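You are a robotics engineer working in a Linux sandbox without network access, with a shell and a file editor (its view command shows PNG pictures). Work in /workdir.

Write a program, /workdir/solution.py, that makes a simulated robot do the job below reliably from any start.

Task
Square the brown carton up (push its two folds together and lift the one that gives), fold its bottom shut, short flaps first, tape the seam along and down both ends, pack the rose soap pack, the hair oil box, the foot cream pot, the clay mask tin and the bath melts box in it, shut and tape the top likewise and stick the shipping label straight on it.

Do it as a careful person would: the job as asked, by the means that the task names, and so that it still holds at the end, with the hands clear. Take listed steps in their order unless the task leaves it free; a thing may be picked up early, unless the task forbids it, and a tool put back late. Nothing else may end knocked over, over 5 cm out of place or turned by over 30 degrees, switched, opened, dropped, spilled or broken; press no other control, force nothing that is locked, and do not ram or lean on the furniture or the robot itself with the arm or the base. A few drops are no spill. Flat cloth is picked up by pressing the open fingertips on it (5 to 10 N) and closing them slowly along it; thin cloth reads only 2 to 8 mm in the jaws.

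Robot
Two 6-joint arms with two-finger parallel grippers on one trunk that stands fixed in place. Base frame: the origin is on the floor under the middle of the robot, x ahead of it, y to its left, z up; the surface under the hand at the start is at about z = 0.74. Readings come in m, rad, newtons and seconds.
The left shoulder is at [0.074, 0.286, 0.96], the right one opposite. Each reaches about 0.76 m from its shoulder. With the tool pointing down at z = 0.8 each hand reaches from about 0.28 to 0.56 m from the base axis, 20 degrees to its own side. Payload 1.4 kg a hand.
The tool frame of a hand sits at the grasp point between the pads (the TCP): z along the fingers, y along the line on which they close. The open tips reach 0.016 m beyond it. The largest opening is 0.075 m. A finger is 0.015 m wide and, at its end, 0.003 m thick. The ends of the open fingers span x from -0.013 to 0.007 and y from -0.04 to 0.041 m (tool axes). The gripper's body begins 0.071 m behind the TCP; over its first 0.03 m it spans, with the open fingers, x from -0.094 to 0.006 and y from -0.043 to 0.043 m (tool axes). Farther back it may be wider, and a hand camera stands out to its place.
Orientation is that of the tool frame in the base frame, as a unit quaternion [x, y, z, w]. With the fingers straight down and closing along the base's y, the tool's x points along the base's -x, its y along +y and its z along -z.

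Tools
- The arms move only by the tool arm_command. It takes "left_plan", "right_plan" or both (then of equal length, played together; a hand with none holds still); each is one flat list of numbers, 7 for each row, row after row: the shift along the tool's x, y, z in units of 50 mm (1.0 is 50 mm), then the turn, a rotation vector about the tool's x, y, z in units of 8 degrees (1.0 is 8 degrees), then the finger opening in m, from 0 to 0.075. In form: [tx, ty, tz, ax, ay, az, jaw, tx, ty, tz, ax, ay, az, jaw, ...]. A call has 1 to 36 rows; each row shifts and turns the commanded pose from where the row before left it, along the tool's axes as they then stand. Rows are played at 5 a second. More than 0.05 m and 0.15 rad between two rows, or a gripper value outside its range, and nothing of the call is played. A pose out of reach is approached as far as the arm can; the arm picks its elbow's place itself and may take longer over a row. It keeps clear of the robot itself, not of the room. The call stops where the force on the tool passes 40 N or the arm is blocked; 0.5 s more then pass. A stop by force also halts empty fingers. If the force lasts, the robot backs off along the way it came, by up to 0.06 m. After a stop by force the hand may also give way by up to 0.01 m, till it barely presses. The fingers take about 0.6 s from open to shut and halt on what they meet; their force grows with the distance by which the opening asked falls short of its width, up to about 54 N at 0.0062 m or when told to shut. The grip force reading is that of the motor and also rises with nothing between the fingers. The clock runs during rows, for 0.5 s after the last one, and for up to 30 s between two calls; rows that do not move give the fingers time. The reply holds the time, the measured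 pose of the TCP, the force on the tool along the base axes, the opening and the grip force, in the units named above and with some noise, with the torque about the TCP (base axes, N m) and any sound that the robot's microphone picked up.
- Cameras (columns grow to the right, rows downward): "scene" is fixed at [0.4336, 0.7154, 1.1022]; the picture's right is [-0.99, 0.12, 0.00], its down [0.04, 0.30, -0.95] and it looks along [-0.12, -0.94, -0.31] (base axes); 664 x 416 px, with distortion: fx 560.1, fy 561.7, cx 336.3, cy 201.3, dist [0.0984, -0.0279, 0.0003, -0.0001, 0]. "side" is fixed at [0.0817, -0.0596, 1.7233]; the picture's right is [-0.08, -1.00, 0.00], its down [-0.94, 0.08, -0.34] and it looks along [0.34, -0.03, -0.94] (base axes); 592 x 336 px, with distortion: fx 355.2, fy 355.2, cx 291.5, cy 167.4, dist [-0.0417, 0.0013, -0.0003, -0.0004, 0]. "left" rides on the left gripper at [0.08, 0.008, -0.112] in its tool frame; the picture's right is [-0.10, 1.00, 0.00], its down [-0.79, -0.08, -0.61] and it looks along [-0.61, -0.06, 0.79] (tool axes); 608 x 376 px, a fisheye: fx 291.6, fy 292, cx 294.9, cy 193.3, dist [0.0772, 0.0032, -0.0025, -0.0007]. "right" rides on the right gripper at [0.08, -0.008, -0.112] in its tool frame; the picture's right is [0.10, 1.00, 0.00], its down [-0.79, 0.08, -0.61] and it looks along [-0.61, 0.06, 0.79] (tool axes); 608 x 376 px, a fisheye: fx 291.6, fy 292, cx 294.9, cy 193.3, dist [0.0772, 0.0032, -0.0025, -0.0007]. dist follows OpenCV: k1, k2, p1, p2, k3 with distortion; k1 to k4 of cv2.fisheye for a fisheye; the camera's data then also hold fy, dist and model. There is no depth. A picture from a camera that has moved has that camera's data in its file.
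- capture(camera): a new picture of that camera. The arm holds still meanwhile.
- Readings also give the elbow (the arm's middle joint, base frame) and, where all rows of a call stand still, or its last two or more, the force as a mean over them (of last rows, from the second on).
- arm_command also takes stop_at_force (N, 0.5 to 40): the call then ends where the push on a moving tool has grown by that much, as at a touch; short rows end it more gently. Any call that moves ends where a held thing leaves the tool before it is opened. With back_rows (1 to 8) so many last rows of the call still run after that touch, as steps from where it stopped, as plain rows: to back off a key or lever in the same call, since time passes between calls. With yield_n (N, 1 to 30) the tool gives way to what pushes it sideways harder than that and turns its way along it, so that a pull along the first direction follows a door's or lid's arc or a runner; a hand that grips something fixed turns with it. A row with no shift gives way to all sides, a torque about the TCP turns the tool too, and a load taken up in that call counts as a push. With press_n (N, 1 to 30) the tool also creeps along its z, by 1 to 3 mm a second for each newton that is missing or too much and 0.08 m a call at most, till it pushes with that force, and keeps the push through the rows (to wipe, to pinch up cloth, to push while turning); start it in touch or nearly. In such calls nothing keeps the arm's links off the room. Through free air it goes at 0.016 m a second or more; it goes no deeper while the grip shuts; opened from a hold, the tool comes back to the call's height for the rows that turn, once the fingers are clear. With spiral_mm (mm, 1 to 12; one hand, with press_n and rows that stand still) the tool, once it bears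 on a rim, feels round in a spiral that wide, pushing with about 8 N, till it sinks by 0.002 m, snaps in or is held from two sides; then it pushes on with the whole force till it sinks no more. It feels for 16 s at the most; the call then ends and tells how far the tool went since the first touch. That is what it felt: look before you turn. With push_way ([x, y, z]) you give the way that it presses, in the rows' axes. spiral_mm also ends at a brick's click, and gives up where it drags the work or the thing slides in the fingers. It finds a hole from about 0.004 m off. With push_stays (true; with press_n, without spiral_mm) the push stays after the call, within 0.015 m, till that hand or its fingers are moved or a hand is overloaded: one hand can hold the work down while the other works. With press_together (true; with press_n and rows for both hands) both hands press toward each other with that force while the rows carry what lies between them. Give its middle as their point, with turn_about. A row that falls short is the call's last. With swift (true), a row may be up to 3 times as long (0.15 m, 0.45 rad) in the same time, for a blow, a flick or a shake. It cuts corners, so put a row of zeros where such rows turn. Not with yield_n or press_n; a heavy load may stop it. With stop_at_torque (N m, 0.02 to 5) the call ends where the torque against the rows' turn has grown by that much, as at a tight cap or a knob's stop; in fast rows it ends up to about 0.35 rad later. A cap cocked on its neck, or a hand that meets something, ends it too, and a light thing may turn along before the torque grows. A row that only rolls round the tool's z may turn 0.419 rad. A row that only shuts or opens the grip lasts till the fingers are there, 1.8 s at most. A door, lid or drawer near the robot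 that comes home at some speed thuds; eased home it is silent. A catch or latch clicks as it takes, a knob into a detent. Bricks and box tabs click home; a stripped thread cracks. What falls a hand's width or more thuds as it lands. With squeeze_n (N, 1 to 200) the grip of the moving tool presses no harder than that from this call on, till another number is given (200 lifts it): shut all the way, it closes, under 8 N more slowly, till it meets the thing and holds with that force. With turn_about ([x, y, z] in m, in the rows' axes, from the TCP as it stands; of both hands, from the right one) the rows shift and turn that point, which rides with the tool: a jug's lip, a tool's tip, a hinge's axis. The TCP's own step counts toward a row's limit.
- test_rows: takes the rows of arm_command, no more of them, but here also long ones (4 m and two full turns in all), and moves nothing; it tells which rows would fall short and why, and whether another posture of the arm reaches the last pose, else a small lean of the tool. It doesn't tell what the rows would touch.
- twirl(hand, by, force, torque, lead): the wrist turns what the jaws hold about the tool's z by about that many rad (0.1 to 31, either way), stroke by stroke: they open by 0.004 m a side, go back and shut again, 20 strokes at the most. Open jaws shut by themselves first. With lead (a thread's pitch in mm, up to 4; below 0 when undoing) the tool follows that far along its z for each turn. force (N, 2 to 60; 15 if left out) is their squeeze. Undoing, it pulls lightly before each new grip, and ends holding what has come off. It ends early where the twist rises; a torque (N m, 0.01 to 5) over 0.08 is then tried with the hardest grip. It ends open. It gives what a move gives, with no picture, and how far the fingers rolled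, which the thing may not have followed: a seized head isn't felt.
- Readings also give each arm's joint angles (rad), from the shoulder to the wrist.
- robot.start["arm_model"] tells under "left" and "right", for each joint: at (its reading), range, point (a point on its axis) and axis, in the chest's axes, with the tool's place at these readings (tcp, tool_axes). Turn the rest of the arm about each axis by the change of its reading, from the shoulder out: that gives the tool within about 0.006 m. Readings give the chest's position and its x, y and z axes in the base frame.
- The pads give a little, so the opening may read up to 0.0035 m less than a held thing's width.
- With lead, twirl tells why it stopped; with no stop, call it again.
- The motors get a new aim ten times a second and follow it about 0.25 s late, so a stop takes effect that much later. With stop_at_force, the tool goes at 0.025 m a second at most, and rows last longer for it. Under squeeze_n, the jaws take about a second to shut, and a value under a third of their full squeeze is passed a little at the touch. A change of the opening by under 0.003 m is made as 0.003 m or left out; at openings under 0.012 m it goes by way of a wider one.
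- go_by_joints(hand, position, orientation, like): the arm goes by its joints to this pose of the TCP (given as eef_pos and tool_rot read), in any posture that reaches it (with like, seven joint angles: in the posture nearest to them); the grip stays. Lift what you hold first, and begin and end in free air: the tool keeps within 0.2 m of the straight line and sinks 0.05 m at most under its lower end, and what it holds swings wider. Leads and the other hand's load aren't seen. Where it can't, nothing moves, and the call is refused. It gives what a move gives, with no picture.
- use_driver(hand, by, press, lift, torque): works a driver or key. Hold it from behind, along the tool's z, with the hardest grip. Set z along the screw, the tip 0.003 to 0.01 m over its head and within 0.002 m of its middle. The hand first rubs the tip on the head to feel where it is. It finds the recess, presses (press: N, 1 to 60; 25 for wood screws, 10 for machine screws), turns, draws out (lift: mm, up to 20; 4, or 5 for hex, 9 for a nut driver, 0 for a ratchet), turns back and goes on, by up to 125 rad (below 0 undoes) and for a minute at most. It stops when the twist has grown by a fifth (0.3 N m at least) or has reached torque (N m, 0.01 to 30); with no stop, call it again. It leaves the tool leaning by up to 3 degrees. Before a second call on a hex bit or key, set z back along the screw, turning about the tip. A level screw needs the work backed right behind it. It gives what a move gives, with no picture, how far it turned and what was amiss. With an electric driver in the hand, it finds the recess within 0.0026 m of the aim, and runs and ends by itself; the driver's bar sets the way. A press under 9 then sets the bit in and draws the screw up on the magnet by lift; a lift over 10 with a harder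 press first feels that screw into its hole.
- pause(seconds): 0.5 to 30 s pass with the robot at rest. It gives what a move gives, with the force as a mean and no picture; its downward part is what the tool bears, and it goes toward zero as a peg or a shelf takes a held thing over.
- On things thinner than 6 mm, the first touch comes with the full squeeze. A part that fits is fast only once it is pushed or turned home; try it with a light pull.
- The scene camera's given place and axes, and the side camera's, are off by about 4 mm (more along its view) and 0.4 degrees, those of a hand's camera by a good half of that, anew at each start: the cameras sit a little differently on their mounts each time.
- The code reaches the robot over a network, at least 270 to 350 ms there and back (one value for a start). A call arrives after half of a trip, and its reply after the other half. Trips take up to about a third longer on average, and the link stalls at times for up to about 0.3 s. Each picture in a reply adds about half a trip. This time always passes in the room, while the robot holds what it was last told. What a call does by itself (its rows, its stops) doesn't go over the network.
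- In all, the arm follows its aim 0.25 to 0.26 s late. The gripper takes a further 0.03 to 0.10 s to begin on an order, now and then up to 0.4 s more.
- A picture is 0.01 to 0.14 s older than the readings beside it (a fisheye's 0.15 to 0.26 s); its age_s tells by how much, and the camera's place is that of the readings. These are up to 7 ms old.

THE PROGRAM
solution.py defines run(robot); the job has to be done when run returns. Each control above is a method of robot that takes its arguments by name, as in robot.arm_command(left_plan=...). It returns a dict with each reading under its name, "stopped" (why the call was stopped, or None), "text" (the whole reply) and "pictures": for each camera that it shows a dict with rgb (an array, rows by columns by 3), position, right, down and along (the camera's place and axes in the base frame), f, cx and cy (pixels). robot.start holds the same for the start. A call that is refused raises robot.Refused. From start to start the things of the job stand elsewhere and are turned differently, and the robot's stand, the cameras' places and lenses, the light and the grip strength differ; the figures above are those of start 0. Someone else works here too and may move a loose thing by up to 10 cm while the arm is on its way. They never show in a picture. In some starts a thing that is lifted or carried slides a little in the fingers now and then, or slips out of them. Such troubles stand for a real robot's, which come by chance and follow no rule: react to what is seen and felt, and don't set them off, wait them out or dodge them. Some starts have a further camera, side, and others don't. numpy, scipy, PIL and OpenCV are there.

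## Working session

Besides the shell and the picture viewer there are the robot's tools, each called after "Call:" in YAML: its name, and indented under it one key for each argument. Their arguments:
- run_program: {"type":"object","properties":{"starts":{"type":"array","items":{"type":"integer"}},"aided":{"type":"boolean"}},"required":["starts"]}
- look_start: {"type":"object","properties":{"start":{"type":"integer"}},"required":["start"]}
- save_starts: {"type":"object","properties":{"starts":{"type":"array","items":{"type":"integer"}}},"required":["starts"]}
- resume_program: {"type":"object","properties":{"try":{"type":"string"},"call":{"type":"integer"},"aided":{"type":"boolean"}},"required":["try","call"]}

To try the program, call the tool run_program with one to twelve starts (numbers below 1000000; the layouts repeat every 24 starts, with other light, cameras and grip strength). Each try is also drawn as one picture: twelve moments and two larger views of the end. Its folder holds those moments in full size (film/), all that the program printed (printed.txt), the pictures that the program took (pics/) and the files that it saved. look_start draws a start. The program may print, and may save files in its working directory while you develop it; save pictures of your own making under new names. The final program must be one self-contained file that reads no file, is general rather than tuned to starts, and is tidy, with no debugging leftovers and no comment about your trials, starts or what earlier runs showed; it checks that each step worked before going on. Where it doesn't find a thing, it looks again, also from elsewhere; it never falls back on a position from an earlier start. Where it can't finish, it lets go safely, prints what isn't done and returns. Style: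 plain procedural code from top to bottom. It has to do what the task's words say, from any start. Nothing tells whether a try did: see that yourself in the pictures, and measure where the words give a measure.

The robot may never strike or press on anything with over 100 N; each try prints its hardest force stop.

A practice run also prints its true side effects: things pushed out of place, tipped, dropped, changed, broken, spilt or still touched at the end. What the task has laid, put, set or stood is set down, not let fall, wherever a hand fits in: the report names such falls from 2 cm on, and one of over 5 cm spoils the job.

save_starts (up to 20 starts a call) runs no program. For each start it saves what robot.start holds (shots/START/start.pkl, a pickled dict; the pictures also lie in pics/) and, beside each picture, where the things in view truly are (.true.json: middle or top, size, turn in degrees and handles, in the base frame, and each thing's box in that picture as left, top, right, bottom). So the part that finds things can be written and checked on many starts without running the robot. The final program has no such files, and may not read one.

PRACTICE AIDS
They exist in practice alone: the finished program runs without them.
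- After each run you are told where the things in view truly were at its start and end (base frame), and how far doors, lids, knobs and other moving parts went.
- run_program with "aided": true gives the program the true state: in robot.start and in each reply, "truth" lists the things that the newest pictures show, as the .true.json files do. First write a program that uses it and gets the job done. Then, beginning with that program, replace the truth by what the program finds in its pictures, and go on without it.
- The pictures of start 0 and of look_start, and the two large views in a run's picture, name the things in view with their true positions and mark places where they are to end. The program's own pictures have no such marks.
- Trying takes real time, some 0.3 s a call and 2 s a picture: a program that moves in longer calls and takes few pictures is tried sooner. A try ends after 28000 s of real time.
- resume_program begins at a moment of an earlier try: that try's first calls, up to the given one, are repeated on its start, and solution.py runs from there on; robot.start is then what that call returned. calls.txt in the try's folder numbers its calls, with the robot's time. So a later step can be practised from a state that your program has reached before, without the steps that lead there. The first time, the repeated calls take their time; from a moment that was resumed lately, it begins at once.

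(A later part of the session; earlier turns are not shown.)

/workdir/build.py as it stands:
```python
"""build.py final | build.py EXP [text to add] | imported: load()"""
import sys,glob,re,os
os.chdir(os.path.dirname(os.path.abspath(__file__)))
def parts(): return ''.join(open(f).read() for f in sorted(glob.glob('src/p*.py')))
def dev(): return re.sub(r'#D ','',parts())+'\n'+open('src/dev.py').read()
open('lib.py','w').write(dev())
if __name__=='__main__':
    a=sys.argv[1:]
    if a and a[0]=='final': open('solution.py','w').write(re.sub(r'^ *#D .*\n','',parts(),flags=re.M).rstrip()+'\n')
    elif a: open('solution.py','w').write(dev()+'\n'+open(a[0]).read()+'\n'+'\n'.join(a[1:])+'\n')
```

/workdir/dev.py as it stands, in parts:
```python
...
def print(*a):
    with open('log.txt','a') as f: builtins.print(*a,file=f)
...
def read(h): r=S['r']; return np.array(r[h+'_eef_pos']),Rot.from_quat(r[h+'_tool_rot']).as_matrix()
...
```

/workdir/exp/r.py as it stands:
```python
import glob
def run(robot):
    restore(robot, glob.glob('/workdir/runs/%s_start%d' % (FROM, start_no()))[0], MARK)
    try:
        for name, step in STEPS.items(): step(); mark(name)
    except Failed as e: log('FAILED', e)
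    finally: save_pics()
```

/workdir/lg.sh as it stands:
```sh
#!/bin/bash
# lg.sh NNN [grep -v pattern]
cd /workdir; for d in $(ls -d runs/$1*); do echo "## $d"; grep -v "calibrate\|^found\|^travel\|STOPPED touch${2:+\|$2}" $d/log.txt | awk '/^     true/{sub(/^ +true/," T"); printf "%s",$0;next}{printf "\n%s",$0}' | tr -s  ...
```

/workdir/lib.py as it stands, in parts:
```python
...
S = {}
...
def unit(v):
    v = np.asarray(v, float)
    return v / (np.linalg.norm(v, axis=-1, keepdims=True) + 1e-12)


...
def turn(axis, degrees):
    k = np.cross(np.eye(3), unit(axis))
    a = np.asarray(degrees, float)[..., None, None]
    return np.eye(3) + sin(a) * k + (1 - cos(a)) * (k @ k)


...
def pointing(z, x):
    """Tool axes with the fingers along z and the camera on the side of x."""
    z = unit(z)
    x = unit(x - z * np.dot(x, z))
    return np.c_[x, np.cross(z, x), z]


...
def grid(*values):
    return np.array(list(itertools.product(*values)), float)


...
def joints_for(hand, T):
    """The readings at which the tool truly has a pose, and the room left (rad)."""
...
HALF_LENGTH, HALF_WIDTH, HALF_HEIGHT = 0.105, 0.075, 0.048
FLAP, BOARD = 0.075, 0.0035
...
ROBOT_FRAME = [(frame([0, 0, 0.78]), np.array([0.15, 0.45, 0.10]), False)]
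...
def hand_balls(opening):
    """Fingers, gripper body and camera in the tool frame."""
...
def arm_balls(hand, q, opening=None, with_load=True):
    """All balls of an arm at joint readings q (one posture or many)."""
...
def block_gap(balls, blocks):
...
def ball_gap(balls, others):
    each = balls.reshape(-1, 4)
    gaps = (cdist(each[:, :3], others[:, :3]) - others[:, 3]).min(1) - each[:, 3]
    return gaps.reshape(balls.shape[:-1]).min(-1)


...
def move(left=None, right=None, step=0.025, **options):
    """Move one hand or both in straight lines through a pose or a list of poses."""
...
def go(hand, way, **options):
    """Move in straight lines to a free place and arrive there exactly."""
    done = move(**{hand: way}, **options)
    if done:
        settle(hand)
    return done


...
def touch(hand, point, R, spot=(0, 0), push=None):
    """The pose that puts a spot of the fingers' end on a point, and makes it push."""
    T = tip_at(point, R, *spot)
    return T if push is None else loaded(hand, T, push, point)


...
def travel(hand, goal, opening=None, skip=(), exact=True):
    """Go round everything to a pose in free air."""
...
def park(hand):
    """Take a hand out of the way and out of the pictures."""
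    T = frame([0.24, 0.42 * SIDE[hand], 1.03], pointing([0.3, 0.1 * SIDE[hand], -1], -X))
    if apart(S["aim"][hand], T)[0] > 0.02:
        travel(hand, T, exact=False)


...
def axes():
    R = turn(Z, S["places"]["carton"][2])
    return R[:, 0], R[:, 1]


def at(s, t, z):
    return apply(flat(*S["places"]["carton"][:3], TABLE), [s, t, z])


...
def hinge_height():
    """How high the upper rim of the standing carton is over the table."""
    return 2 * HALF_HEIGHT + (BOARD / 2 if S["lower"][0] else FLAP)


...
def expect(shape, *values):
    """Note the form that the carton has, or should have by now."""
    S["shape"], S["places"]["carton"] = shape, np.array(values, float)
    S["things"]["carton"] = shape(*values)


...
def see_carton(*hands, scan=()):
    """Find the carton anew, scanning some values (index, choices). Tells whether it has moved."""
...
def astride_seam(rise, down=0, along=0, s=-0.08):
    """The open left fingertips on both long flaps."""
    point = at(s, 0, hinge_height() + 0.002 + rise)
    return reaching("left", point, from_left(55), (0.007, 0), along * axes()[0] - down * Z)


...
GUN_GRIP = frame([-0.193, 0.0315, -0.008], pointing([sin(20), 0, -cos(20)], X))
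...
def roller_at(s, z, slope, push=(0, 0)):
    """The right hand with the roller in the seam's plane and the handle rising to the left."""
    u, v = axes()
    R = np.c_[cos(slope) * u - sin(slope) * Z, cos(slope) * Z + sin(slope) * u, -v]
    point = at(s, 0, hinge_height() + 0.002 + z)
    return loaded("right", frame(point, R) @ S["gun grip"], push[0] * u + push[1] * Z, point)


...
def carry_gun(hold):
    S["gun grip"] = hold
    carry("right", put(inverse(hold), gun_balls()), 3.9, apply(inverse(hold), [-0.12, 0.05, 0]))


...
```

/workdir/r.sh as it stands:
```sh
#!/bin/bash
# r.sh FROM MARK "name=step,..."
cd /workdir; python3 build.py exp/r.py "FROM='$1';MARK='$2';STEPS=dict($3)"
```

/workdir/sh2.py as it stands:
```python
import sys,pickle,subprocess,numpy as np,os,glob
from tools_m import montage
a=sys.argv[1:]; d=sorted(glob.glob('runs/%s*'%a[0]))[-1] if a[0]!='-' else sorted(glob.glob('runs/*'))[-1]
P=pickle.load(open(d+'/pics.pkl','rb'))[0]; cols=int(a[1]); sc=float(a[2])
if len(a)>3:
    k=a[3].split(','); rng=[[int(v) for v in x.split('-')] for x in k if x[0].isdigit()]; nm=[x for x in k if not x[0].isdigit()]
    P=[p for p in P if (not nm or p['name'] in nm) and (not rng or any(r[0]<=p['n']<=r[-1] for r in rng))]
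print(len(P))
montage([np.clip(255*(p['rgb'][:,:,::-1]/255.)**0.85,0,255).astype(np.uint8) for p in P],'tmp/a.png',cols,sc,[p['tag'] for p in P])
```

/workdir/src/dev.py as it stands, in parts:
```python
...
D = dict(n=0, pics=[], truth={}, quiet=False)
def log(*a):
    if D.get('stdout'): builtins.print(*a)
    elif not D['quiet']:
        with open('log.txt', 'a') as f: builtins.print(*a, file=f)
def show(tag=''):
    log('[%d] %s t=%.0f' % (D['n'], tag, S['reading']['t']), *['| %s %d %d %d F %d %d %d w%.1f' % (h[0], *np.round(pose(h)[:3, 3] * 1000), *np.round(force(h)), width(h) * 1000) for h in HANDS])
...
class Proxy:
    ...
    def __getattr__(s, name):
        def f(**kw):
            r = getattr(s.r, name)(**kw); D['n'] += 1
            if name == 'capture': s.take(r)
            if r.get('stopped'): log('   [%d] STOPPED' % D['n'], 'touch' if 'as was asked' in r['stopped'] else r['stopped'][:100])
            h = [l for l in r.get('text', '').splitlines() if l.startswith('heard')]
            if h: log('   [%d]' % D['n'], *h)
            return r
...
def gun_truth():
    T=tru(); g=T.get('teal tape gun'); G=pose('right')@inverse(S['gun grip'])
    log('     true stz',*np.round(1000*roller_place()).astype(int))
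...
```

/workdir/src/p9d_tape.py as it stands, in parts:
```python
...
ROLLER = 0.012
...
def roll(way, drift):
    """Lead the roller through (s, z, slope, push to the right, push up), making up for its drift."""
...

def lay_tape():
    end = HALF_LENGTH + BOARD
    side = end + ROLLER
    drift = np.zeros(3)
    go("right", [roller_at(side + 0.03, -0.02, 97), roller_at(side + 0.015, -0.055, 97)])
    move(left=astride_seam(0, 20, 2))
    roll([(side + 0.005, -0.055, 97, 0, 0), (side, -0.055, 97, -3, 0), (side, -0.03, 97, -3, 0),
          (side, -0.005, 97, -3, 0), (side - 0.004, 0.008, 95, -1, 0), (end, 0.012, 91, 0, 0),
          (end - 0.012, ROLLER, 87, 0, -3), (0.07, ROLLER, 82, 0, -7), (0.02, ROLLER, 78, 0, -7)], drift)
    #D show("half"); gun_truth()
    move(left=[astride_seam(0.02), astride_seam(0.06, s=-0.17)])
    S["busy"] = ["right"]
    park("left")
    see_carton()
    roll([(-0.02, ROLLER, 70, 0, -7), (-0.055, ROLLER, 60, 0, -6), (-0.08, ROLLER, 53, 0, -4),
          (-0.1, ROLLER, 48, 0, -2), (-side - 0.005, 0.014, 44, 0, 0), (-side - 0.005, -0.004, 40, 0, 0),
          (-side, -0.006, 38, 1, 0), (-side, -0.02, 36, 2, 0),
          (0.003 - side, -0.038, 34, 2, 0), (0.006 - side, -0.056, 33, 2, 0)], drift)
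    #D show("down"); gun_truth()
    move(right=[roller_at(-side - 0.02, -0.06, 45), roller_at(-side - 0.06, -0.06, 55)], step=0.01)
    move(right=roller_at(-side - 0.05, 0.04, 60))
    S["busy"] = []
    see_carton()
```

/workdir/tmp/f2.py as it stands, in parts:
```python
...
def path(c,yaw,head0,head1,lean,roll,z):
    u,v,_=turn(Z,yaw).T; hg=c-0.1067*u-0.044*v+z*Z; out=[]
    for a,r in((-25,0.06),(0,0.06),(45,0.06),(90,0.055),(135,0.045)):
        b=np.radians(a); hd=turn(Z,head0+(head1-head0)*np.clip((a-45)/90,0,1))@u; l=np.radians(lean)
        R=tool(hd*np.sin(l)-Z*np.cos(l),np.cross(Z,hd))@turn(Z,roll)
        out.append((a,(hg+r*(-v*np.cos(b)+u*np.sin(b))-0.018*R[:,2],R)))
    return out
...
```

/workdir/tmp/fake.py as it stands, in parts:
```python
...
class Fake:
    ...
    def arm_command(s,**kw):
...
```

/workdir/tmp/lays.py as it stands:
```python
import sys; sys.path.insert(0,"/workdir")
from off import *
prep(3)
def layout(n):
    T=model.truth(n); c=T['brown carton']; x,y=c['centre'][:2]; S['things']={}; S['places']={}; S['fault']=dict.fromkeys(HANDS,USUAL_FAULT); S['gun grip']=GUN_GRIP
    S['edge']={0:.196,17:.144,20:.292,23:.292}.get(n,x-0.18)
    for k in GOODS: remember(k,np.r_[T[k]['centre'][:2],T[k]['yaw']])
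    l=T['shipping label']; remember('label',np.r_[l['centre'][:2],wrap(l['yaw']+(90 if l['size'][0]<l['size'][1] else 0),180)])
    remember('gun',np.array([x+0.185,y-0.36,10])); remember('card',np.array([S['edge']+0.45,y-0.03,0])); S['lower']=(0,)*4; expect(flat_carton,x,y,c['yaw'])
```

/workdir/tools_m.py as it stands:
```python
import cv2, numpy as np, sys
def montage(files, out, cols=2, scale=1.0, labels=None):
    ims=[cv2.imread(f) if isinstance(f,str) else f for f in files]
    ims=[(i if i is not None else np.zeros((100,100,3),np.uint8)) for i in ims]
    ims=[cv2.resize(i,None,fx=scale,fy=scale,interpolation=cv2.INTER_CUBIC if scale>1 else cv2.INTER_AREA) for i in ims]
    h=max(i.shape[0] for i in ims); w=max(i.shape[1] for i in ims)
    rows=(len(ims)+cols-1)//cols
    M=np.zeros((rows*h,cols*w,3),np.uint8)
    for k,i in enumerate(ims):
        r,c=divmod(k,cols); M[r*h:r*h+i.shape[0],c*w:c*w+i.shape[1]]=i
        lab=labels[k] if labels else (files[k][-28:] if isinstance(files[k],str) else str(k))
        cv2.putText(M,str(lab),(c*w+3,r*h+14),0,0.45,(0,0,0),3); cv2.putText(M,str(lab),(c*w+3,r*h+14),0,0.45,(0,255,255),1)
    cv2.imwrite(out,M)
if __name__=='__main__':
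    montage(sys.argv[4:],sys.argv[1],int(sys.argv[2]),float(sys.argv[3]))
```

```bash
cd /workdir; N=32 ./lg.sh 066; python3 sh2.py 066 2 1 left,right
```

```text
## runs/066_start6
 [264] roll 120 -5 at 114 1 -5 drift 1 -4 1 F 1 1 -6
 [265] roll 116 8 at 113 5 12 drift 1 -7 -2 F 1 0 -4
 [266] roll 108 12 at 106 -1 14 drift 3 -6 -3 F 3 2 0
 [267] heard: rip
 [267] roll 96 12 at 105 2 14 drift -2 -7 -3 F 3 2 2
 [268] heard: rip
 [268] roll 70 12 at 77 1 14 drift -7 -8 -3 F 3 3 4
 [269] heard: rip, rip
 [269] roll 20 12 at 18 -1 13 drift -5 -7 -3 F 2 2 5
[269] half t=484 | l 396 -103 918 F 0 0 18 w50.4 | r 443 -180 1126 F 3 -1 5 w21.8 T [0.371, -0.211, 0.864] -61.0 tilt 90 sh 87 T stz 18 -1 13
 seen [ 0.44 -0.177 -60.714 87.373 87.057 89.757 86.407 86.703] 0.85 err 1 0 yaw 0.3 sh 87
 [275] heard: rip, rip
 [275] roll -20 12 at -33 -1 14 drift 2 -6 -3 F 2 1 4
 [276] heard: rip
 [276] roll -55 12 at -64 -1 15 drift 8 -5 -3 F 1 1 4
 [277] roll -80 12 at -80 -4 15 drift 9 -2 -3 F 1 -1 3
 [278] heard: rip
 [278] roll -100 12 at -96 -4 15 drift 6 0 -3 F 2 -2 -2
 [279] roll -125 14 at -127 -3 13 drift 7 3 -2 F 3 -2 -5
 [280] roll -125 -4 at -128 -2 -4 drift 8 4 -2 F 2 -1 -3
 [281] roll -120 -6 at -115 -4 -3 drift 8 7 -5 F 1 0 -2
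 [282] roll -120 -20 at -109 -5 -17 drift 8 10 -7 F 0 -1 -2
 [283] roll -117 -38 at -106 -1 -36 drift 8 10 -8 F 1 -1 -2
 [284] roll -114 -56 at -102 -1 -55 drift 8 11 -9 F 0 -2 -2
[284] down t=511 | l 239 413 1034 F 1 0 0 w50.4 | r 322 46 989 F -1 -1 -2 w21.8 T [0.383, -0.228, 0.864] -58.0 tilt 90 sh 87 T stz -102 -1 -55
 [286] heard: snap
 seen [ 0.451 -0.191 -58.623 86.962 89.339 89.757 85.58 86.703] 0.75 err 1 -1 yaw -0.6 sh 87
== taped at call 289 t=515
[297] laid t=534 | l 239 413 1034 F 0 1 1 w50.4 | r 537 -589 767 F -1 0 1 w21.9
== laid at call 299 t=536
choose right view [0.06 0.03 0.4 ] ease 0.016
== seen at call 305 t=558

2
```

View /workdir/tmp/a.png

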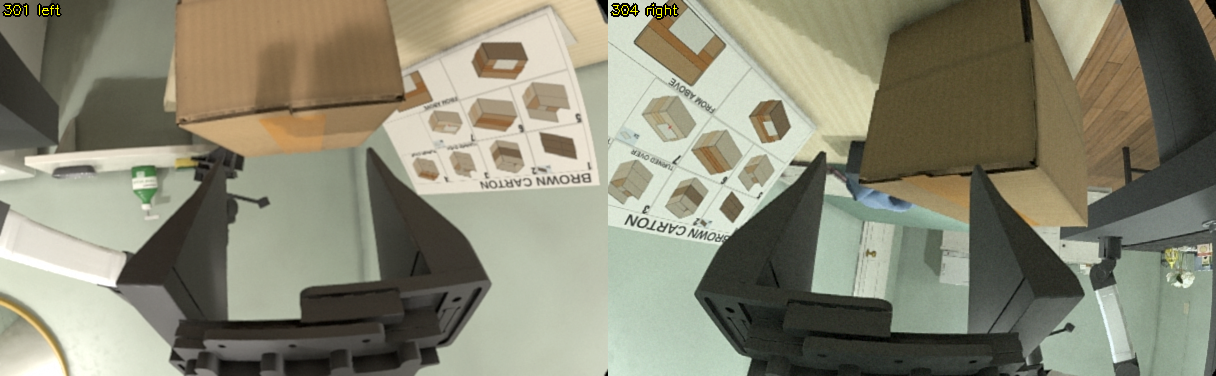

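```bash
cd /workdir; grep -v "carton \[" runs/043*/log.txt | cut -c1-130 | tail -28; ls runs/043*/pics | tail -8 | tr '\n' ' '; python3 - <<'E'
import cv2,glob
from tools_m import montage
f=sorted(glob.glob('runs/043*/pics/*scene.png'))[-1:]+sorted(glob.glob('runs/044*/pics/*scene.png'))[-1:]
montage([cv2.imread(x) for x in f],'tmp/a.png',2,1,f)
E
```

```text
right_mean force: [5.73, -6.66, -3.33]
right_torque: [-0.75, -0.57, 0.08]
right_width: 0.0217
right_finger_force: 52.9
right_joint angles: [-0.318, 0.082, 0.0, 1.888, 0.222, 0.665, -0.264]
right_elbow: [0.0991, -0.313, 1.2229]
chest position: [0.0001, -0.0001, 0.96]
chest axes: [[1.0, 0.0, 0.0001], [0.0, 1.0, 0.0001], [-0.0001, -0.0001, 1.0]]
stops so far: 3, the hardest at 60 N
   SOUND ['heard: rip']
[286] up t=379 | l 331 -99 921 F 0 0 17 w49.6 | r 486 -310 1076 F 3 -3 -7 w21.7
     roller suv [0.106 0.008 0.889] alpha 100 axle z -0.025 [-0.74, -0.56, -0.01]
   SOUND ['heard: rip']
[287] up t=380 | l 331 -99 921 F -1 1 18 w49.6 | r 485 -310 1095 F 4 -4 -6 w21.7
     roller suv [0.104 0.007 0.909] alpha 101 axle z -0.022 [-0.66, -0.64, -0.05]
[288] up t=382 | l 331 -99 921 F 0 1 18 w49.6 | r 483 -309 1105 F 3 -4 -7 w21.7
     roller suv [0.102 0.006 0.919] alpha 101 axle z -0.025 [-0.68, -0.56, -0.02]
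   SOUND ['heard: rip']
[289] round t=384 | l 331 -99 920 F -1 -1 17 w49.6 | r 461 -291 1111 F 3 -2 -1 w21.7
     roller suv [ 0.113 -0.007  0.916] alpha 89 axle z 0.009 [-0.03, -0.08, 0.0]
[291] along t=387 | l 331 -98 920 F -1 1 16 w49.6 | r 432 -246 1115 F 6 -5 2 w21.7
     roller suv [ 0.104 -0.006  0.918] alpha 76 axle z 0.006 [-0.66, -0.66, 0.07]
   SOUND ['heard: rip']
[293] along t=389 | l 331 -98 920 F 0 1 16 w49.6 | r 411 -209 1120 F 1 -1 9 w21.7
     roller suv [0.049 0.003 0.922] alpha 80 axle z -0.022 [-0.34, 0.05, 0.01]
   SOUND ['heard: rip']
[295] along t=391 | l 331 -98 920 F 0 0 16 w49.6 | r 392 -182 1120 F 2 -2 8 w21.7
     roller suv [0.016 0.005 0.922] alpha 80 axle z -0.034 [-0.32, 0.13, 0.04]
341_side.json 341_side.png 344_side.json 344_side.png 345_scene.json 345_scene.png 346_right.json 346_right.png 
```

View /workdir/tmp/a.png

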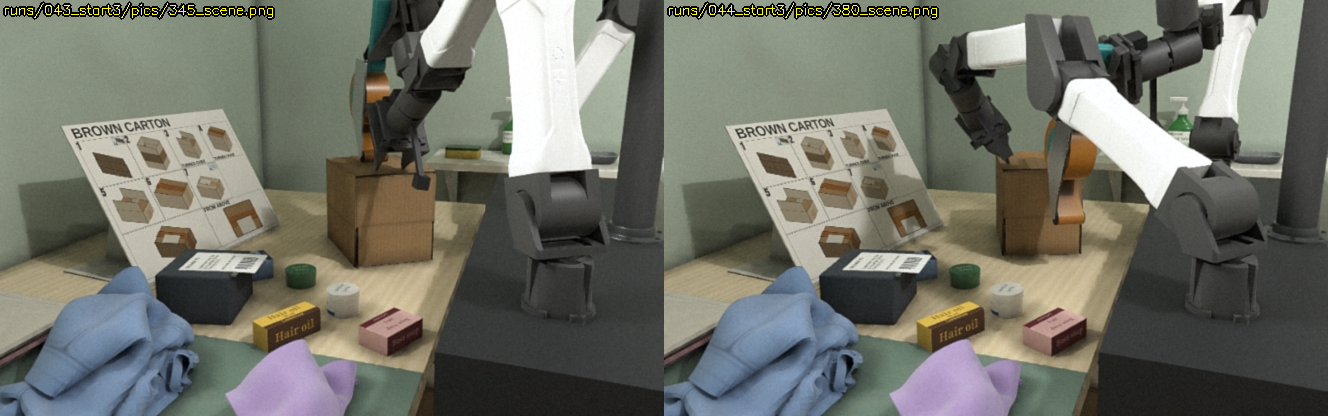

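```bash
cd /workdir; cat > tmp/wh.py <<'E'
import sys; sys.path.insert(0,"/workdir/tmp")
from lays import *
D['stdout']=0; D['quiet']=1
def holder(s,t,a,b,roll,rise=0):
    u,v=axes(); z=unit(a*u-b*v-Z); R=turn(z,roll)@pointing(z,-Z)
    return touch('left',at(s,t,hinge_height()+0.002+rise),R,(0.007,0))
side=0.1205
opts=grid([-0.085,-0.06,-0.03],[0.045,0.058],[0.4,0.8,1.3],[0.3,0.6,1.0,1.4],[-40,0,40,80])
res=[]
layout(3); S['things']={}; carry_gun(GUN_GRIP) if S.setdefault('weight',{}) is not None else 0
for x,y,yaw,low in[(0.37,-0.16,-58,0),(0.44,-0.18,-62,0),(0.39,-0.29,-58,0),(0.42,-0.16,-58,1),(0.44,-0.27,-58,1),(0.38,-0.25,-58,1)]:
    S['lower']=(90,)*4 if low else (0,)*4; expect(standing,x,y,yaw,90,90,90,90,90)
    P=np.array([roller_at(*w) for w in[(0.02,.012,78),(-0.02,.012,70),(-0.055,.012,60),(-0.1,.012,48),(-side,0,40),(-side,-0.055,33),(-side-0.05,-0.055,45)]])
    q,room=joints_for('right',P); B=arm_balls('right',q,0.022); print(x,y,yaw,low,'right room',room.round(2),block_gap(B,ROBOT_FRAME).min().round(3))
    H=np.array([holder(*o) for o in opts]); ql,rl=joints_for('left',H); BL=arm_balls('left',ql,0.0)
    res.append(np.c_[rl*0.1,ball_gap(BL,B.reshape(-1,4)),ball_gap(BL,B[3:].reshape(-1,4))])
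res=np.array(res)*1000
for col in(1,2):
  sc=np.minimum(res[:,:,0],res[:,:,col]); print('best each',sc.max(1).round(),[opts[k].tolist() for k in sc.argmax(1)])
  for k in np.argsort(-sc.min(0))[:4]: print(opts[k],res[:,k,0].round(),res[:,k,col].round())
E
python3 tmp/wh.py
```

```text
0.37 -0.16 -58 0 right room [0.93 0.91 0.85 0.53 0.39 0.32 0.38] 0.032
0.44 -0.18 -62 0 right room [1.07 1.02 1.01 0.69 0.54 0.46 0.51] 0.032
0.39 -0.29 -58 0 right room [0.86 0.85 0.74 0.68 0.51 0.41 0.46] 0.032
0.42 -0.16 -58 1 right room [0.75 0.7  0.71 0.66 0.51 0.43 0.49] 0.015
0.44 -0.27 -58 1 right room [0.8  0.64 0.53 0.49 0.47 0.39 0.48] 0.032
0.38 -0.25 -58 1 right room [0.64 0.53 0.47 0.5  0.45 0.36 0.41] -0.007
best each [29. -1. 29. 29. 29. 29.] [[-0.085, 0.058, 1.3, 1.4, -40.0], [-0.085, 0.058, 1.3, 1.4, 40.0], [-0.085, 0.058, 1.3, 1.4, -40.0], [-0.085, 0.058, 1.3, 1.4, -40.0], [-0.085, 0.058, 1.3, 1.0, -40.0], [-0.085, 0.058, 1.3, 1.4, -40.0]]
[-0.085  0.058  1.3    1.4   40.   ] [41. 17. 65. 31. 57. 62.] [-1. -1. -1. -1. -1. -1.]
[ -0.085   0.058   1.3     1.    -40.   ] [65. 39. 50. 62. 37. 75.] [29. -2. 29. 29. 29. 29.]
[-0.085  0.058  1.3    1.4    0.   ] [52. 35. 54. 49. 41. 60.] [24. -4. 24. 24. 24. 24.]
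[ -0.085   0.058   1.3     0.6   -40.   ] [87. 73. 70. 82. 62. 97.] [21. -7. 23. 23. 23. 23.]
best each [29. -1. 29. 29. 29. 46.] [[-0.085, 0.058, 1.3, 1.4, -40.0], [-0.085, 0.058, 1.3, 1.4, 40.0], [-0.085, 0.058, 1.3, 1.4, -40.0], [-0.085, 0.058, 1.3, 1.4, -40.0], [-0.085, 0.058, 1.3, 1.0, -40.0], [-0.03, 0.058, 1.3, 1.0, -40.0]]
[-0.085  0.058  1.3    1.4   40.   ] [41. 17. 65. 31. 57. 62.] [-1. -1. -1. -1. -1. -1.]
[ -0.085   0.058   1.3     1.    -40.   ] [65. 39. 50. 62. 37. 75.] [29. -2. 29. 29. 29. 29.]
[-0.085  0.058  1.3    1.4    0.   ] [52. 35. 54. 49. 41. 60.] [24. -4. 24. 24. 24. 24.]
[ -0.085   0.058   1.3     0.6   -40.   ] [87. 73. 70. 82. 62. 97.] [21. -7. 23. 23. 23. 23.]
```

```bash
cd /workdir; cat >> tmp/wh.py <<'E'
S['lower']=(0,)*4
for x,y,yaw in[(0.44,-0.177,-61),(0.42,-0.17,-58),(0.44,-0.18,-54),(0.44,-0.2,-58),(0.40,-0.16,-66)]:
  expect(standing,x,y,yaw,90,90,90,90,90)
  P=np.array([roller_at(*w) for w in[(0.02,.012,78),(-0.02,.012,70),(-0.055,.012,60),(-0.1,.012,48),(-side,0,40),(-side,-0.055,33),(-side-0.05,-0.055,45),(-side-0.03,-0.03,55)]])
  q,room=joints_for('right',P); B=arm_balls('right',q,0.022)
  ql=joints_for('left',holder(-0.085,0.058,1.3,1.0,-40))[0]; BL=arm_balls('left',ql,0.0)
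  G=np.linalg.norm(B[:,:,None,:3]-BL[:,:3],axis=-1)-B[:,:,None,3]-BL[:,3]
  print(x,y,yaw,(G.min((1,2))*1000).round(),np.array(np.unravel_index(G.argmin(),G.shape)),G.shape,len(hand_balls(0)))
E
python3 tmp/wh.py | tail -5
```

```text
0.44 -0.177 -61 [93. 58. 34. 29.  1. 40.  7. 18.] [ 4 88 91] (8, 142, 103) 82
0.42 -0.17 -58 [93. 58. 34. 29. 18. 42. 31. 29.] [ 4 88 91] (8, 142, 103) 82
0.44 -0.18 -54 [93. 58. 34. 29. 34. 42. 40. 42.] [ 3 89  0] (8, 142, 103) 82
0.44 -0.2 -58 [93. 58. 34. 29. 22. 42. 24. 34.] [ 4 88 91] (8, 142, 103) 82
0.4 -0.16 -66 [ 93.  58.  34.  18. -11.  34.   3.   0.] [ 4 88 91] (8, 142, 103) 82
```

```bash
cd /workdir; python3 - <<'E'
p='src/p9d_tape.py'; s=open(p).read()
a=s.index('def lay_tape')
s=s[:a]+'''def lid_holder(s, along, across, twist, rise=0.0, push=None):
    """The shut left fingers on the far long flap, leaning away from the seam."""
    u, v = axes()
    z = along * u - across * v - Z
    return touch("left", at(s, 0.056, hinge_height() + 0.002 + rise),
                 turn(z, twist) @ pointing(z, -Z), (0.007, 0), push)


def choose_holder(way):
    """The way to hold the lid that leaves most room for the gun on its way."""
    poses = np.array([roller_at(*point[:3]) for point in way])
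    swept = arm_balls("right", joints_for("right", poses)[0]).reshape(-1, 4)
    options = grid([-0.04, -0.06, -0.085], [0.8, 1.3], [0.7, 1.0, 1.4], [-20, -40])
    q, room = joints_for("left", np.array([lid_holder(*how) for how in options]))
    score = np.minimum(0.1 * room, ball_gap(arm_balls("left", q, 0.0), swept))
    #D log("holder", options[score.clip(max=0.02).argmax()], score.max())
    return options[score.clip(max=0.02).argmax()]


def lay_tape():
    end = HALF_LENGTH + BOARD
    side = end + ROLLER
    drift = np.zeros(3)
    go("right", [roller_at(side + 0.03, -0.02, 97), roller_at(side + 0.015, -0.075, 97)])
    roll([(side + 0.005, -0.075, 97, 0, 0)], drift)
    for z, f in ((-0.075, 4), (-0.06, 5), (-0.045, 6), (-0.03, 7), (-0.015, 7), (-0.004, 6)):
        move(left=astride_seam(0, 22, 0.6 * f))
        roll([(side, z, 97, -f, 0)], drift)
    move(left=astride_seam(0, 20, 1))
    roll([(side - 0.002, -0.002, 97, -1, 0), (side - 0.004, 0.008, 95, -1, 0), (end, 0.012, 91, 0, 0),
          (end - 0.012, ROLLER, 87, 0, -3), (0.07, ROLLER, 82, 0, -7), (0.02, ROLLER, 78, 0, -7)], drift)
    #D show("half"); gun_truth()
    way = [(-0.02, ROLLER, 68, 0, -7), (-0.055, ROLLER, 56, 0, -6), (-0.08, ROLLER, 47, 0, -5),
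           (-0.1, ROLLER, 40, 0, -3), (-side - 0.005, 0.014, 35, 0, 0), (-side - 0.005, -0.004, 33, 0, 0),
           (-side, -0.008, 33, 4, 0), (-side, -0.012, 33, 8, 0), (-side, -0.025, 32, 8, 0),
           (-side, -0.04, 31, 8, 0), (-side, -0.056, 30, 8, 0)]
    how = choose_holder(way)
    move(left=[astride_seam(0.01), astride_seam(0.04, s=-0.095)])
    S["busy"] = ["right"]
    travel("left", lid_holder(*how, 0.035), 0.0)
    move(left=lid_holder(*how, 0, -22 * Z), step=0.01)
    see_carton()
    #D show("held")
    roll(way, drift)
    #D show("down"); gun_truth()
    move(right=[roller_at(-side - 0.02, -0.06, 32), roller_at(-side - 0.06, -0.06, 34)], step=0.01)
    move(left=lid_holder(*how, 0.04))
    S["busy"] = []
    see_carton()
    park("left")


'''
open(p,'w').write(s)
E
./r.sh 064 gun "taped=lay_tape,laid=lambda:put_gun_down(S['places']['gun']),seen=inspect_ends"
```

```text
(no output)
```

Call:
resume_program:
  try: "064_start6"
  call: 256
  aided: true

```text
start 6: the program ran to its end; ended at 582 s after 69 calls; force stops 0; side effects: none; picture: runs/067_start6/film.png
truly, at the start (base frame, m): brown carton middle [0.525, -0.155, 0.742], turned -90.0 degrees; rose soap pack middle [0.443, 0.167, 0.754], turned 77.0 degrees; brown carton inside top [0.483, -0.155, 0.818], turned -90.0 degrees; hair oil box middle [0.535, 0.183, 0.757], turned 78.0 degrees; foot cream pot middle [0.4, -0.02, 0.759], turned -7.0 degrees; clay mask tin middle [0.543, 0.063, 0.754], turned 20.0 degrees; bath melts box middle [0.421, 0.079, 0.758], turned 4.0 degrees; shipping label middle [0.64, 0.115, 0.815], turned -90.0 degrees; purple face cloth middle [0.452, 0.385, 0.768], its own corners [[0.475, 0.497, 0.743], [0.511, 0.38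, 0.745], [0.418, 0.271, 0.743], [0.516, 0.402, 0.786]], 21% lying open; brown carton left bottom flap middle [0.443, -0.125, 0.748], turned to 0.0 degrees (shut 90.0, open 0.0); brown carton front bottom flap middle [0.439, -0.155, 0.742], turned to 0.0 degrees (shut 90.0, open 0.0); brown carton back bottom flap middle [0.439, -0.305, 0.751], turned to 0.0 degrees (shut 90.0, open 0.0); brown carton left wall middle [0.525, -0.125, 0.748], turned to 2.0 degrees (shut 90.0, open 0.0); brown carton right bottom flap middle [0.443, -0.335, 0.744], turned to -0.0 degrees (shut 90.0, open 0.0); brown carton back wall middle [0.525, -0.305, 0.751], turned to 178.0 degrees (shut 90.0, open 0.0); brown carton left top flap middle [0.607, -0.125, 0.748], turned to 0.0 degrees (shut 90.0, open 0.0)
truly, at the end (base frame, m): brown carton middle [0.365, -0.213, 0.864], turned -65.0 degrees; rose soap pack middle [0.443, 0.167, 0.754], turned 77.0 degrees; brown carton inside top [0.435, -0.18, 0.906], turned -65.0 degrees; hair oil box middle [0.535, 0.183, 0.757], turned 78.0 degrees; foot cream pot middle [0.399, -0.015, 0.759], turned -7.0 degrees; clay mask tin middle [0.543, 0.063, 0.754], turned 20.0 degrees; bath melts box middle [0.421, 0.079, 0.758], turned 4.0 degrees; shipping label middle [0.64, 0.115, 0.815], turned -90.0 degrees; soap dish middle [0.1, -0.8, 0.852], turned -180.0 degrees; purple face cloth middle [0.452, 0.385, 0.768], its own corners [[0.475, 0.497, 0.743], [0.511, 0.38, 0.745], [0.418, 0.271, 0.743], [0.516, 0.402, 0.786]], 21% lying open; brown carton front bottom flap middle [0.4, -0.197, 0.912], turned to 90.3 degrees (shut 90.0, open 0.0); brown carton right wall middle [0.482, -0.28, 0.864], turned to 87.4 degrees (shut 90.0, open 0.0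); brown carton right bottom flap middle [0.467, -0.245, 0.908], turned to 90.0 degrees (shut 90.0, open 0.0); sponge middle [0.43, -0.8, 0.856]; brown carton front top flap middle [0.366, -0.212, 0.778], turned to 0.8 degrees (shut 90.0, open 0.0); soap dispenser pump middle [0.3, -0.89, 0.998], slid to -0.0 (shut 0.0, open 0.013)
truly, parts that move: brown carton left bottom flap turns from 90 (shut) to 0 (open) degrees: 0 at the start, 0 to 90 on the way, 90 at the end; brown carton front bottom flap turns from 90 (shut) to 0 (open) degrees: 0 at the start, 0 to 90.3 on the way, 90.3 at the end; brown carton back bottom flap turns from 90 (shut) to 0 (open) degrees: 0 at the start, 0 to 90.3 on the way, 90.2 at the end; brown carton left wall turns from 90 (shut) to 0 (open) degrees: 2 at the start, 2 to 87.4 on the way, 87.4 at the end; brown carton right bottom flap turns from 90 (shut) to 0 (open) degrees: -0 at the start, -0 to 90 on the way, 90 at the end; brown carton back wall turns from 90 (shut) to 0 (open) degrees: 178 at the start, 92.6 to 178 on the way, 92.6 at the end; brown carton left top flap turns from 90 (shut) to 0 (open) degrees: 0 at the start, 0 to 2.5 on the way, 1.5 at the end; brown carton back top flap turns from 90 (shut) to 0 (open) degrees: -0.3 at the start, -1.8 to 4.3 on the way, 4.3 at the end
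```

```bash
cd /workdir; ./lg.sh 067; python3 sh2.py 067 2 1 left,right
```

```text
## runs/067_start6

 [260] roll 125 -75 at 124 1 -78 drift 1 0 2 F 4 4 -3
 [262] roll 120 -75 at 116 2 -75 drift 1 -2 2 F 8 2 -2
 [264] roll 120 -60 at 112 1 -60 drift 1 -3 1 F 4 1 -6
 [266] roll 120 -45 at 109 -1 -45 drift 1 -2 2 F 6 0 -6
 [268] heard: rip
 [268] roll 120 -30 at 105 -1 -30 drift 1 -1 1 F 7 0 -6
 [270] heard: rip
 [270] roll 120 -15 at 104 -2 -13 drift 1 0 0 F 5 0 -6
 [272] roll 120 -4 at 103 0 -4 drift 1 0 0 F 4 -1 -6
 [274] roll 118 -2 at 115 0 -2 drift 1 0 1 F 4 1 -2
 [275] roll 116 8 at 112 6 11 drift 1 -4 -1 F 2 1 -4
 [276] roll 108 12 at 104 1 14 drift 4 -4 -3 F 3 3 0
 [277] heard: rip
 [277] roll 96 12 at 103 2 13 drift 0 -5 -3 F 3 2 3
 [278] heard: rip
 [278] roll 70 12 at 80 1 13 drift -7 -6 -3 F 2 3 6
 [279] heard: rip
 [279] roll 20 12 at 16 -2 13 drift -4 -5 -3 F 2 3 5
[279] half t=495 | l 395 -101 918 F 0 0 18 w50.4 | r 442 -181 1126 F 4 0 5 w21.8 T [0.367, -0.208, 0.864] -62.0 tilt 90 sh 87 T stz 16 -2 13
holder [ -0.085 1.3 1. -40. ] -0.004607433737300312
 seen [ 0.432 -0.178 -60.384 85.54 90.352 89.757 90.207 86.656] 0.74 err 3 0 yaw 1.6 sh 87
[287] held t=506 | l 439 -56 917 F 1 6 25 w0.0 | r 442 -180 1126 F 2 -1 4 w21.8
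 [288] heard: rip, rip
 [288] roll -20 12 at -34 1 14 drift 3 -6 -3 F 1 2 3
 [289] heard: rip, rip
 [289] roll -55 12 at -63 -2 15 drift 9 -5 -3 F 1 0 4
 [290] heard: rip
 [290] roll -80 12 at -76 -7 15 drift 6 0 -3 F 1 -1 5
 [291] heard: rip
 [291] roll -100 12 at -92 -9 16 drift 1 6 -3 F 2 -1 2
 CLOSE arms -0.007
 [292] roll -125 14 at -105 -7 16 drift -6 12 -4 F 3 -3 -1
 CLOSE arms -0.015
 [293] roll -125 14 at -105 -7 16 drift -13 17 -6 F 3 -2 -1
 CLOSE arms -0.022
 [294] roll -125 14 at -105 -7 16 drift -20 22 -8 F 4 -3 -2
 CLOSE arms -0.014
 [295] roll -125 -4 at -105 -7 16 drift -27 27 -15 F 2 -1 0
 CLOSE arms -0.012
 [296] roll -125 -4 at -105 -7 16 drift -34 32 -22 F 2 -1 0
 CLOSE arms -0.011
 [297] roll -125 -4 at -105 -7 16 drift -41 37 -29 F 2 -1 0
 CLOSE arms -0.003
 [298] roll -120 -8 at -89 -12 17 drift -41 44 -36 F 0 -1 0
 [299] roll -120 -12 at -69 -20 17 drift -41 51 -43 F 0 -1 -2
 [300] roll -120 -25 at -58 -22 16 drift -41 58 -50 F -1 0 3
 [301] roll -120 -40 at -51 -21 14 drift -41 65 -57 F 1 -1 6
 CLOSE arms 0.004
 [302] roll -120 -56 at -45 -22 9 drift -41 72 -64 F 0 0 8
[302] down t=531 | l 438 -57 917 F 0 5 24 w0.0 | r 333 28 992 F 0 0 8 w22.1 T [0.359, -0.212, 0.864] -62.0 tilt 90 sh 87 T stz -45 -22 9
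 seen [ 0.425 -0.18 -65.222 87.121 92.528 89.757 90.913 86.664] 0.49 err 2 -5 yaw -0.2 sh 87 bT=2
== taped at call 308 t=543
 [309] heard: rip, snap
[317] laid t=559 | l 238 412 1031 F 1 1 0 w0.0 | r 655 -474 899 F 3 -1 -6 w21.8
== laid at call 319 t=562
choose right view [0.06 0.03 0.4 ] ease 0.037
== seen at call 325 t=582

2
```

View /workdir/tmp/a.png

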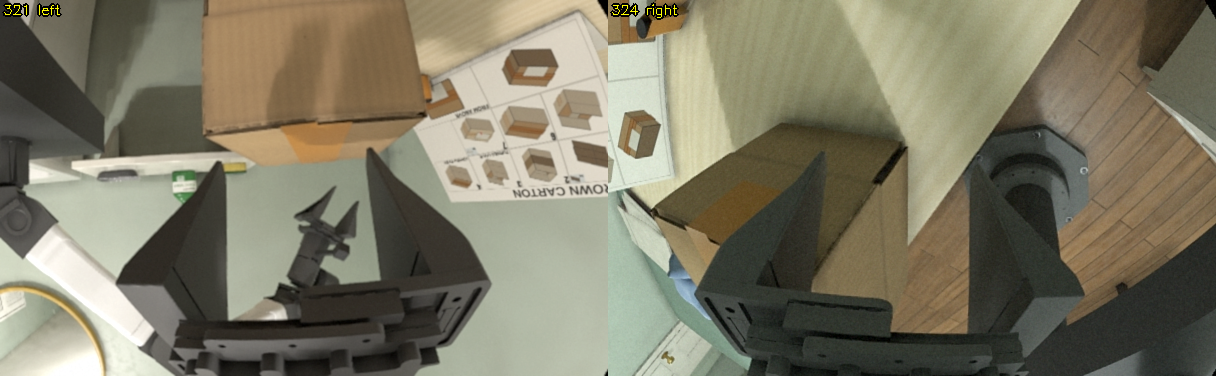

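```bash
cd /workdir; ls runs/067_start6; sed -n '290,296p' runs/067_start6/calls.txt | cut -c1-300; python3 - <<'E'
s=open('src/dev.py').read()
s=s.replace("""            h = [l for l in r.get('text', '').splitlines() if l.startswith('heard')]""","""            h = [l[:260] for l in r.get('text', '').splitlines() if name != 'capture' and not l.startswith(('t:', 'left_', 'right_', 'chest', 'stops so', 'stopped'))]""")
open('src/dev.py','w').write(s)
E
cat > exp/q.py <<'E'
def run(robot):
    r=robot.arm_command(right_plan=[0,0,0,0,0,0,0]); log(r['text'])
    R=Rotation.from_quat(r['right_tool_rot']).as_matrix(); d=R.T@np.array([-0.48,0.87,0])*0.3
    r=robot.arm_command(right_plan=[*d.tolist(),0,0,0,0]*3); log(r['text']); log(r['stopped'])
    r=robot.test_rows(right_plan=[*d.tolist(),0,0,0,0]*3); log(r['text']); log(r.keys())
    r=robot.arm_command(right_plan=[*(-d).tolist(),0,0,0,0]*3); log(r['text'][:200])
E
python3 build.py exp/q.py
```

```text
calls.txt
film
film.png
log.txt
mark_laid.pkl
mark_seen.pkl
mark_taped.pkl
pics
pics.pkl
printed.txt
solution.py
290 515.1 s arm_command
291 517.1 s arm_command
292 518.6 s arm_command
293 519.6 s arm_command
294 520.6 s arm_command
295 521.7 s arm_command
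296 522.7 s arm_command
```

Call:
resume_program:
  try: "067_start6"
  call: 291

```text
start 6: the program ran to its end; ended at 521 s after 4 calls; force stops 0; side effects: order carton back bottom is still touched; order gun is still touched; picture: runs/068_start6/film.png
truly, at the start (base frame, m): brown carton middle [0.525, -0.155, 0.742], turned -90.0 degrees; rose soap pack middle [0.443, 0.167, 0.754], turned 77.0 degrees; brown carton inside top [0.483, -0.155, 0.818], turned -90.0 degrees; hair oil box middle [0.535, 0.183, 0.757], turned 78.0 degrees; foot cream pot middle [0.4, -0.02, 0.759], turned -7.0 degrees; clay mask tin middle [0.543, 0.063, 0.754], turned 20.0 degrees; bath melts box middle [0.421, 0.079, 0.758], turned 4.0 degrees; shipping label middle [0.64, 0.115, 0.815], turned -90.0 degrees; purple face cloth middle [0.452, 0.385, 0.768], its own corners [[0.475, 0.497, 0.743], [0.511, 0.38, 0.745], [0.418, 0.271, 0.743], [0.516, 0.402, 0.786]], 21% lying open; brown carton left bottom flap middle [0.443, -0.125, 0.748], turned to 0.0 degrees (shut 90.0, open 0.0); brown carton front bottom flap middle [0.439, -0.155, 0.742], turned to 0.0 degrees (shut 90.0, open 0.0); brown carton back bottom flap middle [0.439, -0.305, 0.751], turned to 0.0 degrees (shut 90.0, open 0.0); brown carton left wall middle [0.525, -0.125, 0.748], turned to 2.0 degrees (shut 90.0, open 0.0); brown carton right bottom flap middle [0.443, -0.335, 0.744], turned to -0.0 degrees (shut 90.0, open 0.0); brown carton back wall middle [0.525, -0.305, 0.751], turned to 178.0 degrees (shut 90.0, open 0.0); brown carton left top flap middle [0.607, -0.125, 0.748], turned to 0.0 degrees (shut 90.0, open 0.0)
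truly, at the end (base frame, m): brown carton middle [0.359, -0.212, 0.864], turned -62.0 degrees; rose soap pack middle [0.443, 0.167, 0.754], turned 77.0 degrees; brown carton inside top [0.427, -0.176, 0.906], turned -62.0 degrees; hair oil box middle [0.535, 0.183, 0.757], turned 78.0 degrees; foot cream pot middle [0.399, -0.015, 0.759], turned -7.0 degrees; clay mask tin middle [0.543, 0.063, 0.754], turned 20.0 degrees; bath melts box middle [0.421, 0.079, 0.758], turned 4.0 degrees; shipping label middle [0.64, 0.115, 0.815], turned -90.0 degrees; brown carton left bottom flap middle [0.396, -0.119, 0.908], turned to 90.0 degrees (shut 90.0, open 0.0); teal tape gun middle [0.347, -0.036, 1.039], turned -49.0 degrees; brown carton left wall middle [0.38, -0.084, 0.864], turned to 87.4 degrees (shut 90.0, open 0.0); brown carton back bottom flap middle [0.465, -0.164, 0.912], turned to 90.3 degrees (shut 90.0, open 0.0); brown carton back wall middle [0.498, -0.147, 0.864], turned to 92.6 degrees (shut 90.0, open 0.0); brown carton front bottom flap middle [0.393, -0.194, 0.912], turned to 90.3 degrees (shut 90.0, open 0.0); brown carton left top flap middle [0.38, -0.085, 0.781], turned to 1.3 degrees (shut 90.0, open 0.0); brown carton back top flap middle [0.499, -0.146, 0.778], turned to -1.2 degrees (shut 90.0, open 0.0)
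truly, parts that move: brown carton left bottom flap turns from 90 (shut) to 0 (open) degrees: 0 at the start, 0 to 90 on the way, 90 at the end; brown carton front bottom flap turns from 90 (shut) to 0 (open) degrees: 0 at the start, 0 to 90.3 on the way, 90.3 at the end; brown carton back bottom flap turns from 90 (shut) to 0 (open) degrees: 0 at the start, 0 to 90.3 on the way, 90.3 at the end; brown carton left wall turns from 90 (shut) to 0 (open) degrees: 2 at the start, 2 to 87.4 on the way, 87.4 at the end; brown carton right bottom flap turns from 90 (shut) to 0 (open) degrees: -0 at the start, -0 to 90 on the way, 90 at the end; brown carton back wall turns from 90 (shut) to 0 (open) degrees: 178 at the start, 92.6 to 178 on the way, 92.6 at the end; brown carton left top flap turns from 90 (shut) to 0 (open) degrees: 0 at the start, 0 to 2.5 on the way, 1.3 at the end; brown carton back top flap turns from 90 (shut) to 0 (open) degrees: -0.3 at the start, -1.2 to -0.3 on the way, -1.2 at the end
```

```bash
cd /workdir; grep -v "^left_\|^chest\|right_torque\|right_width\|finger_f\|right_tool" runs/068*/log.txt | cut -c1-500
```

```text
t: 518.1
right_eef_pos: [0.3299, 0.0065, 1.0742]
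right_force: [-0.2, -2.4, 0.7]
right_mean force: [-0.29, -2.56, 1.17]
right_joint angles: [1.229, -0.033, 0.0, 2.096, -0.117, 2.536, -0.635]
right_elbow: [0.064, -0.2902, 1.2241]
right joints allow a turn about the tool's z of: [2.618, -1.396]
t: 519.2
right_eef_pos: [0.3271, 0.0173, 1.0762]
right_force: [-0.2, -4.4, -1.3]
right_joint angles: [1.246, -0.007, 0.0, 2.066, -0.117, 2.545, -0.625]
right_elbow: [0.0661, -0.2829, 1.224]
right hand out of reach, approached as far as the arm can: row 1 (row 1: the arm would meet the other arm; short by 0.006 m and 0.0 rad)
right joints allow a turn about the tool's z of: [0.0, -0.175]
None
right hand would fall short: row 1, 2, 3 (row 1: the arm would meet the other arm; short by 0.015 m and 0.0 rad; no clear posture reaches the last pose from here; it does with the tool turned by [0.07, -0.157, 0.192] rad about the base axes)
dict_keys(['stopped', 'text', 'right hand would fall short', 'pictures'])
t: 520.9
left
```

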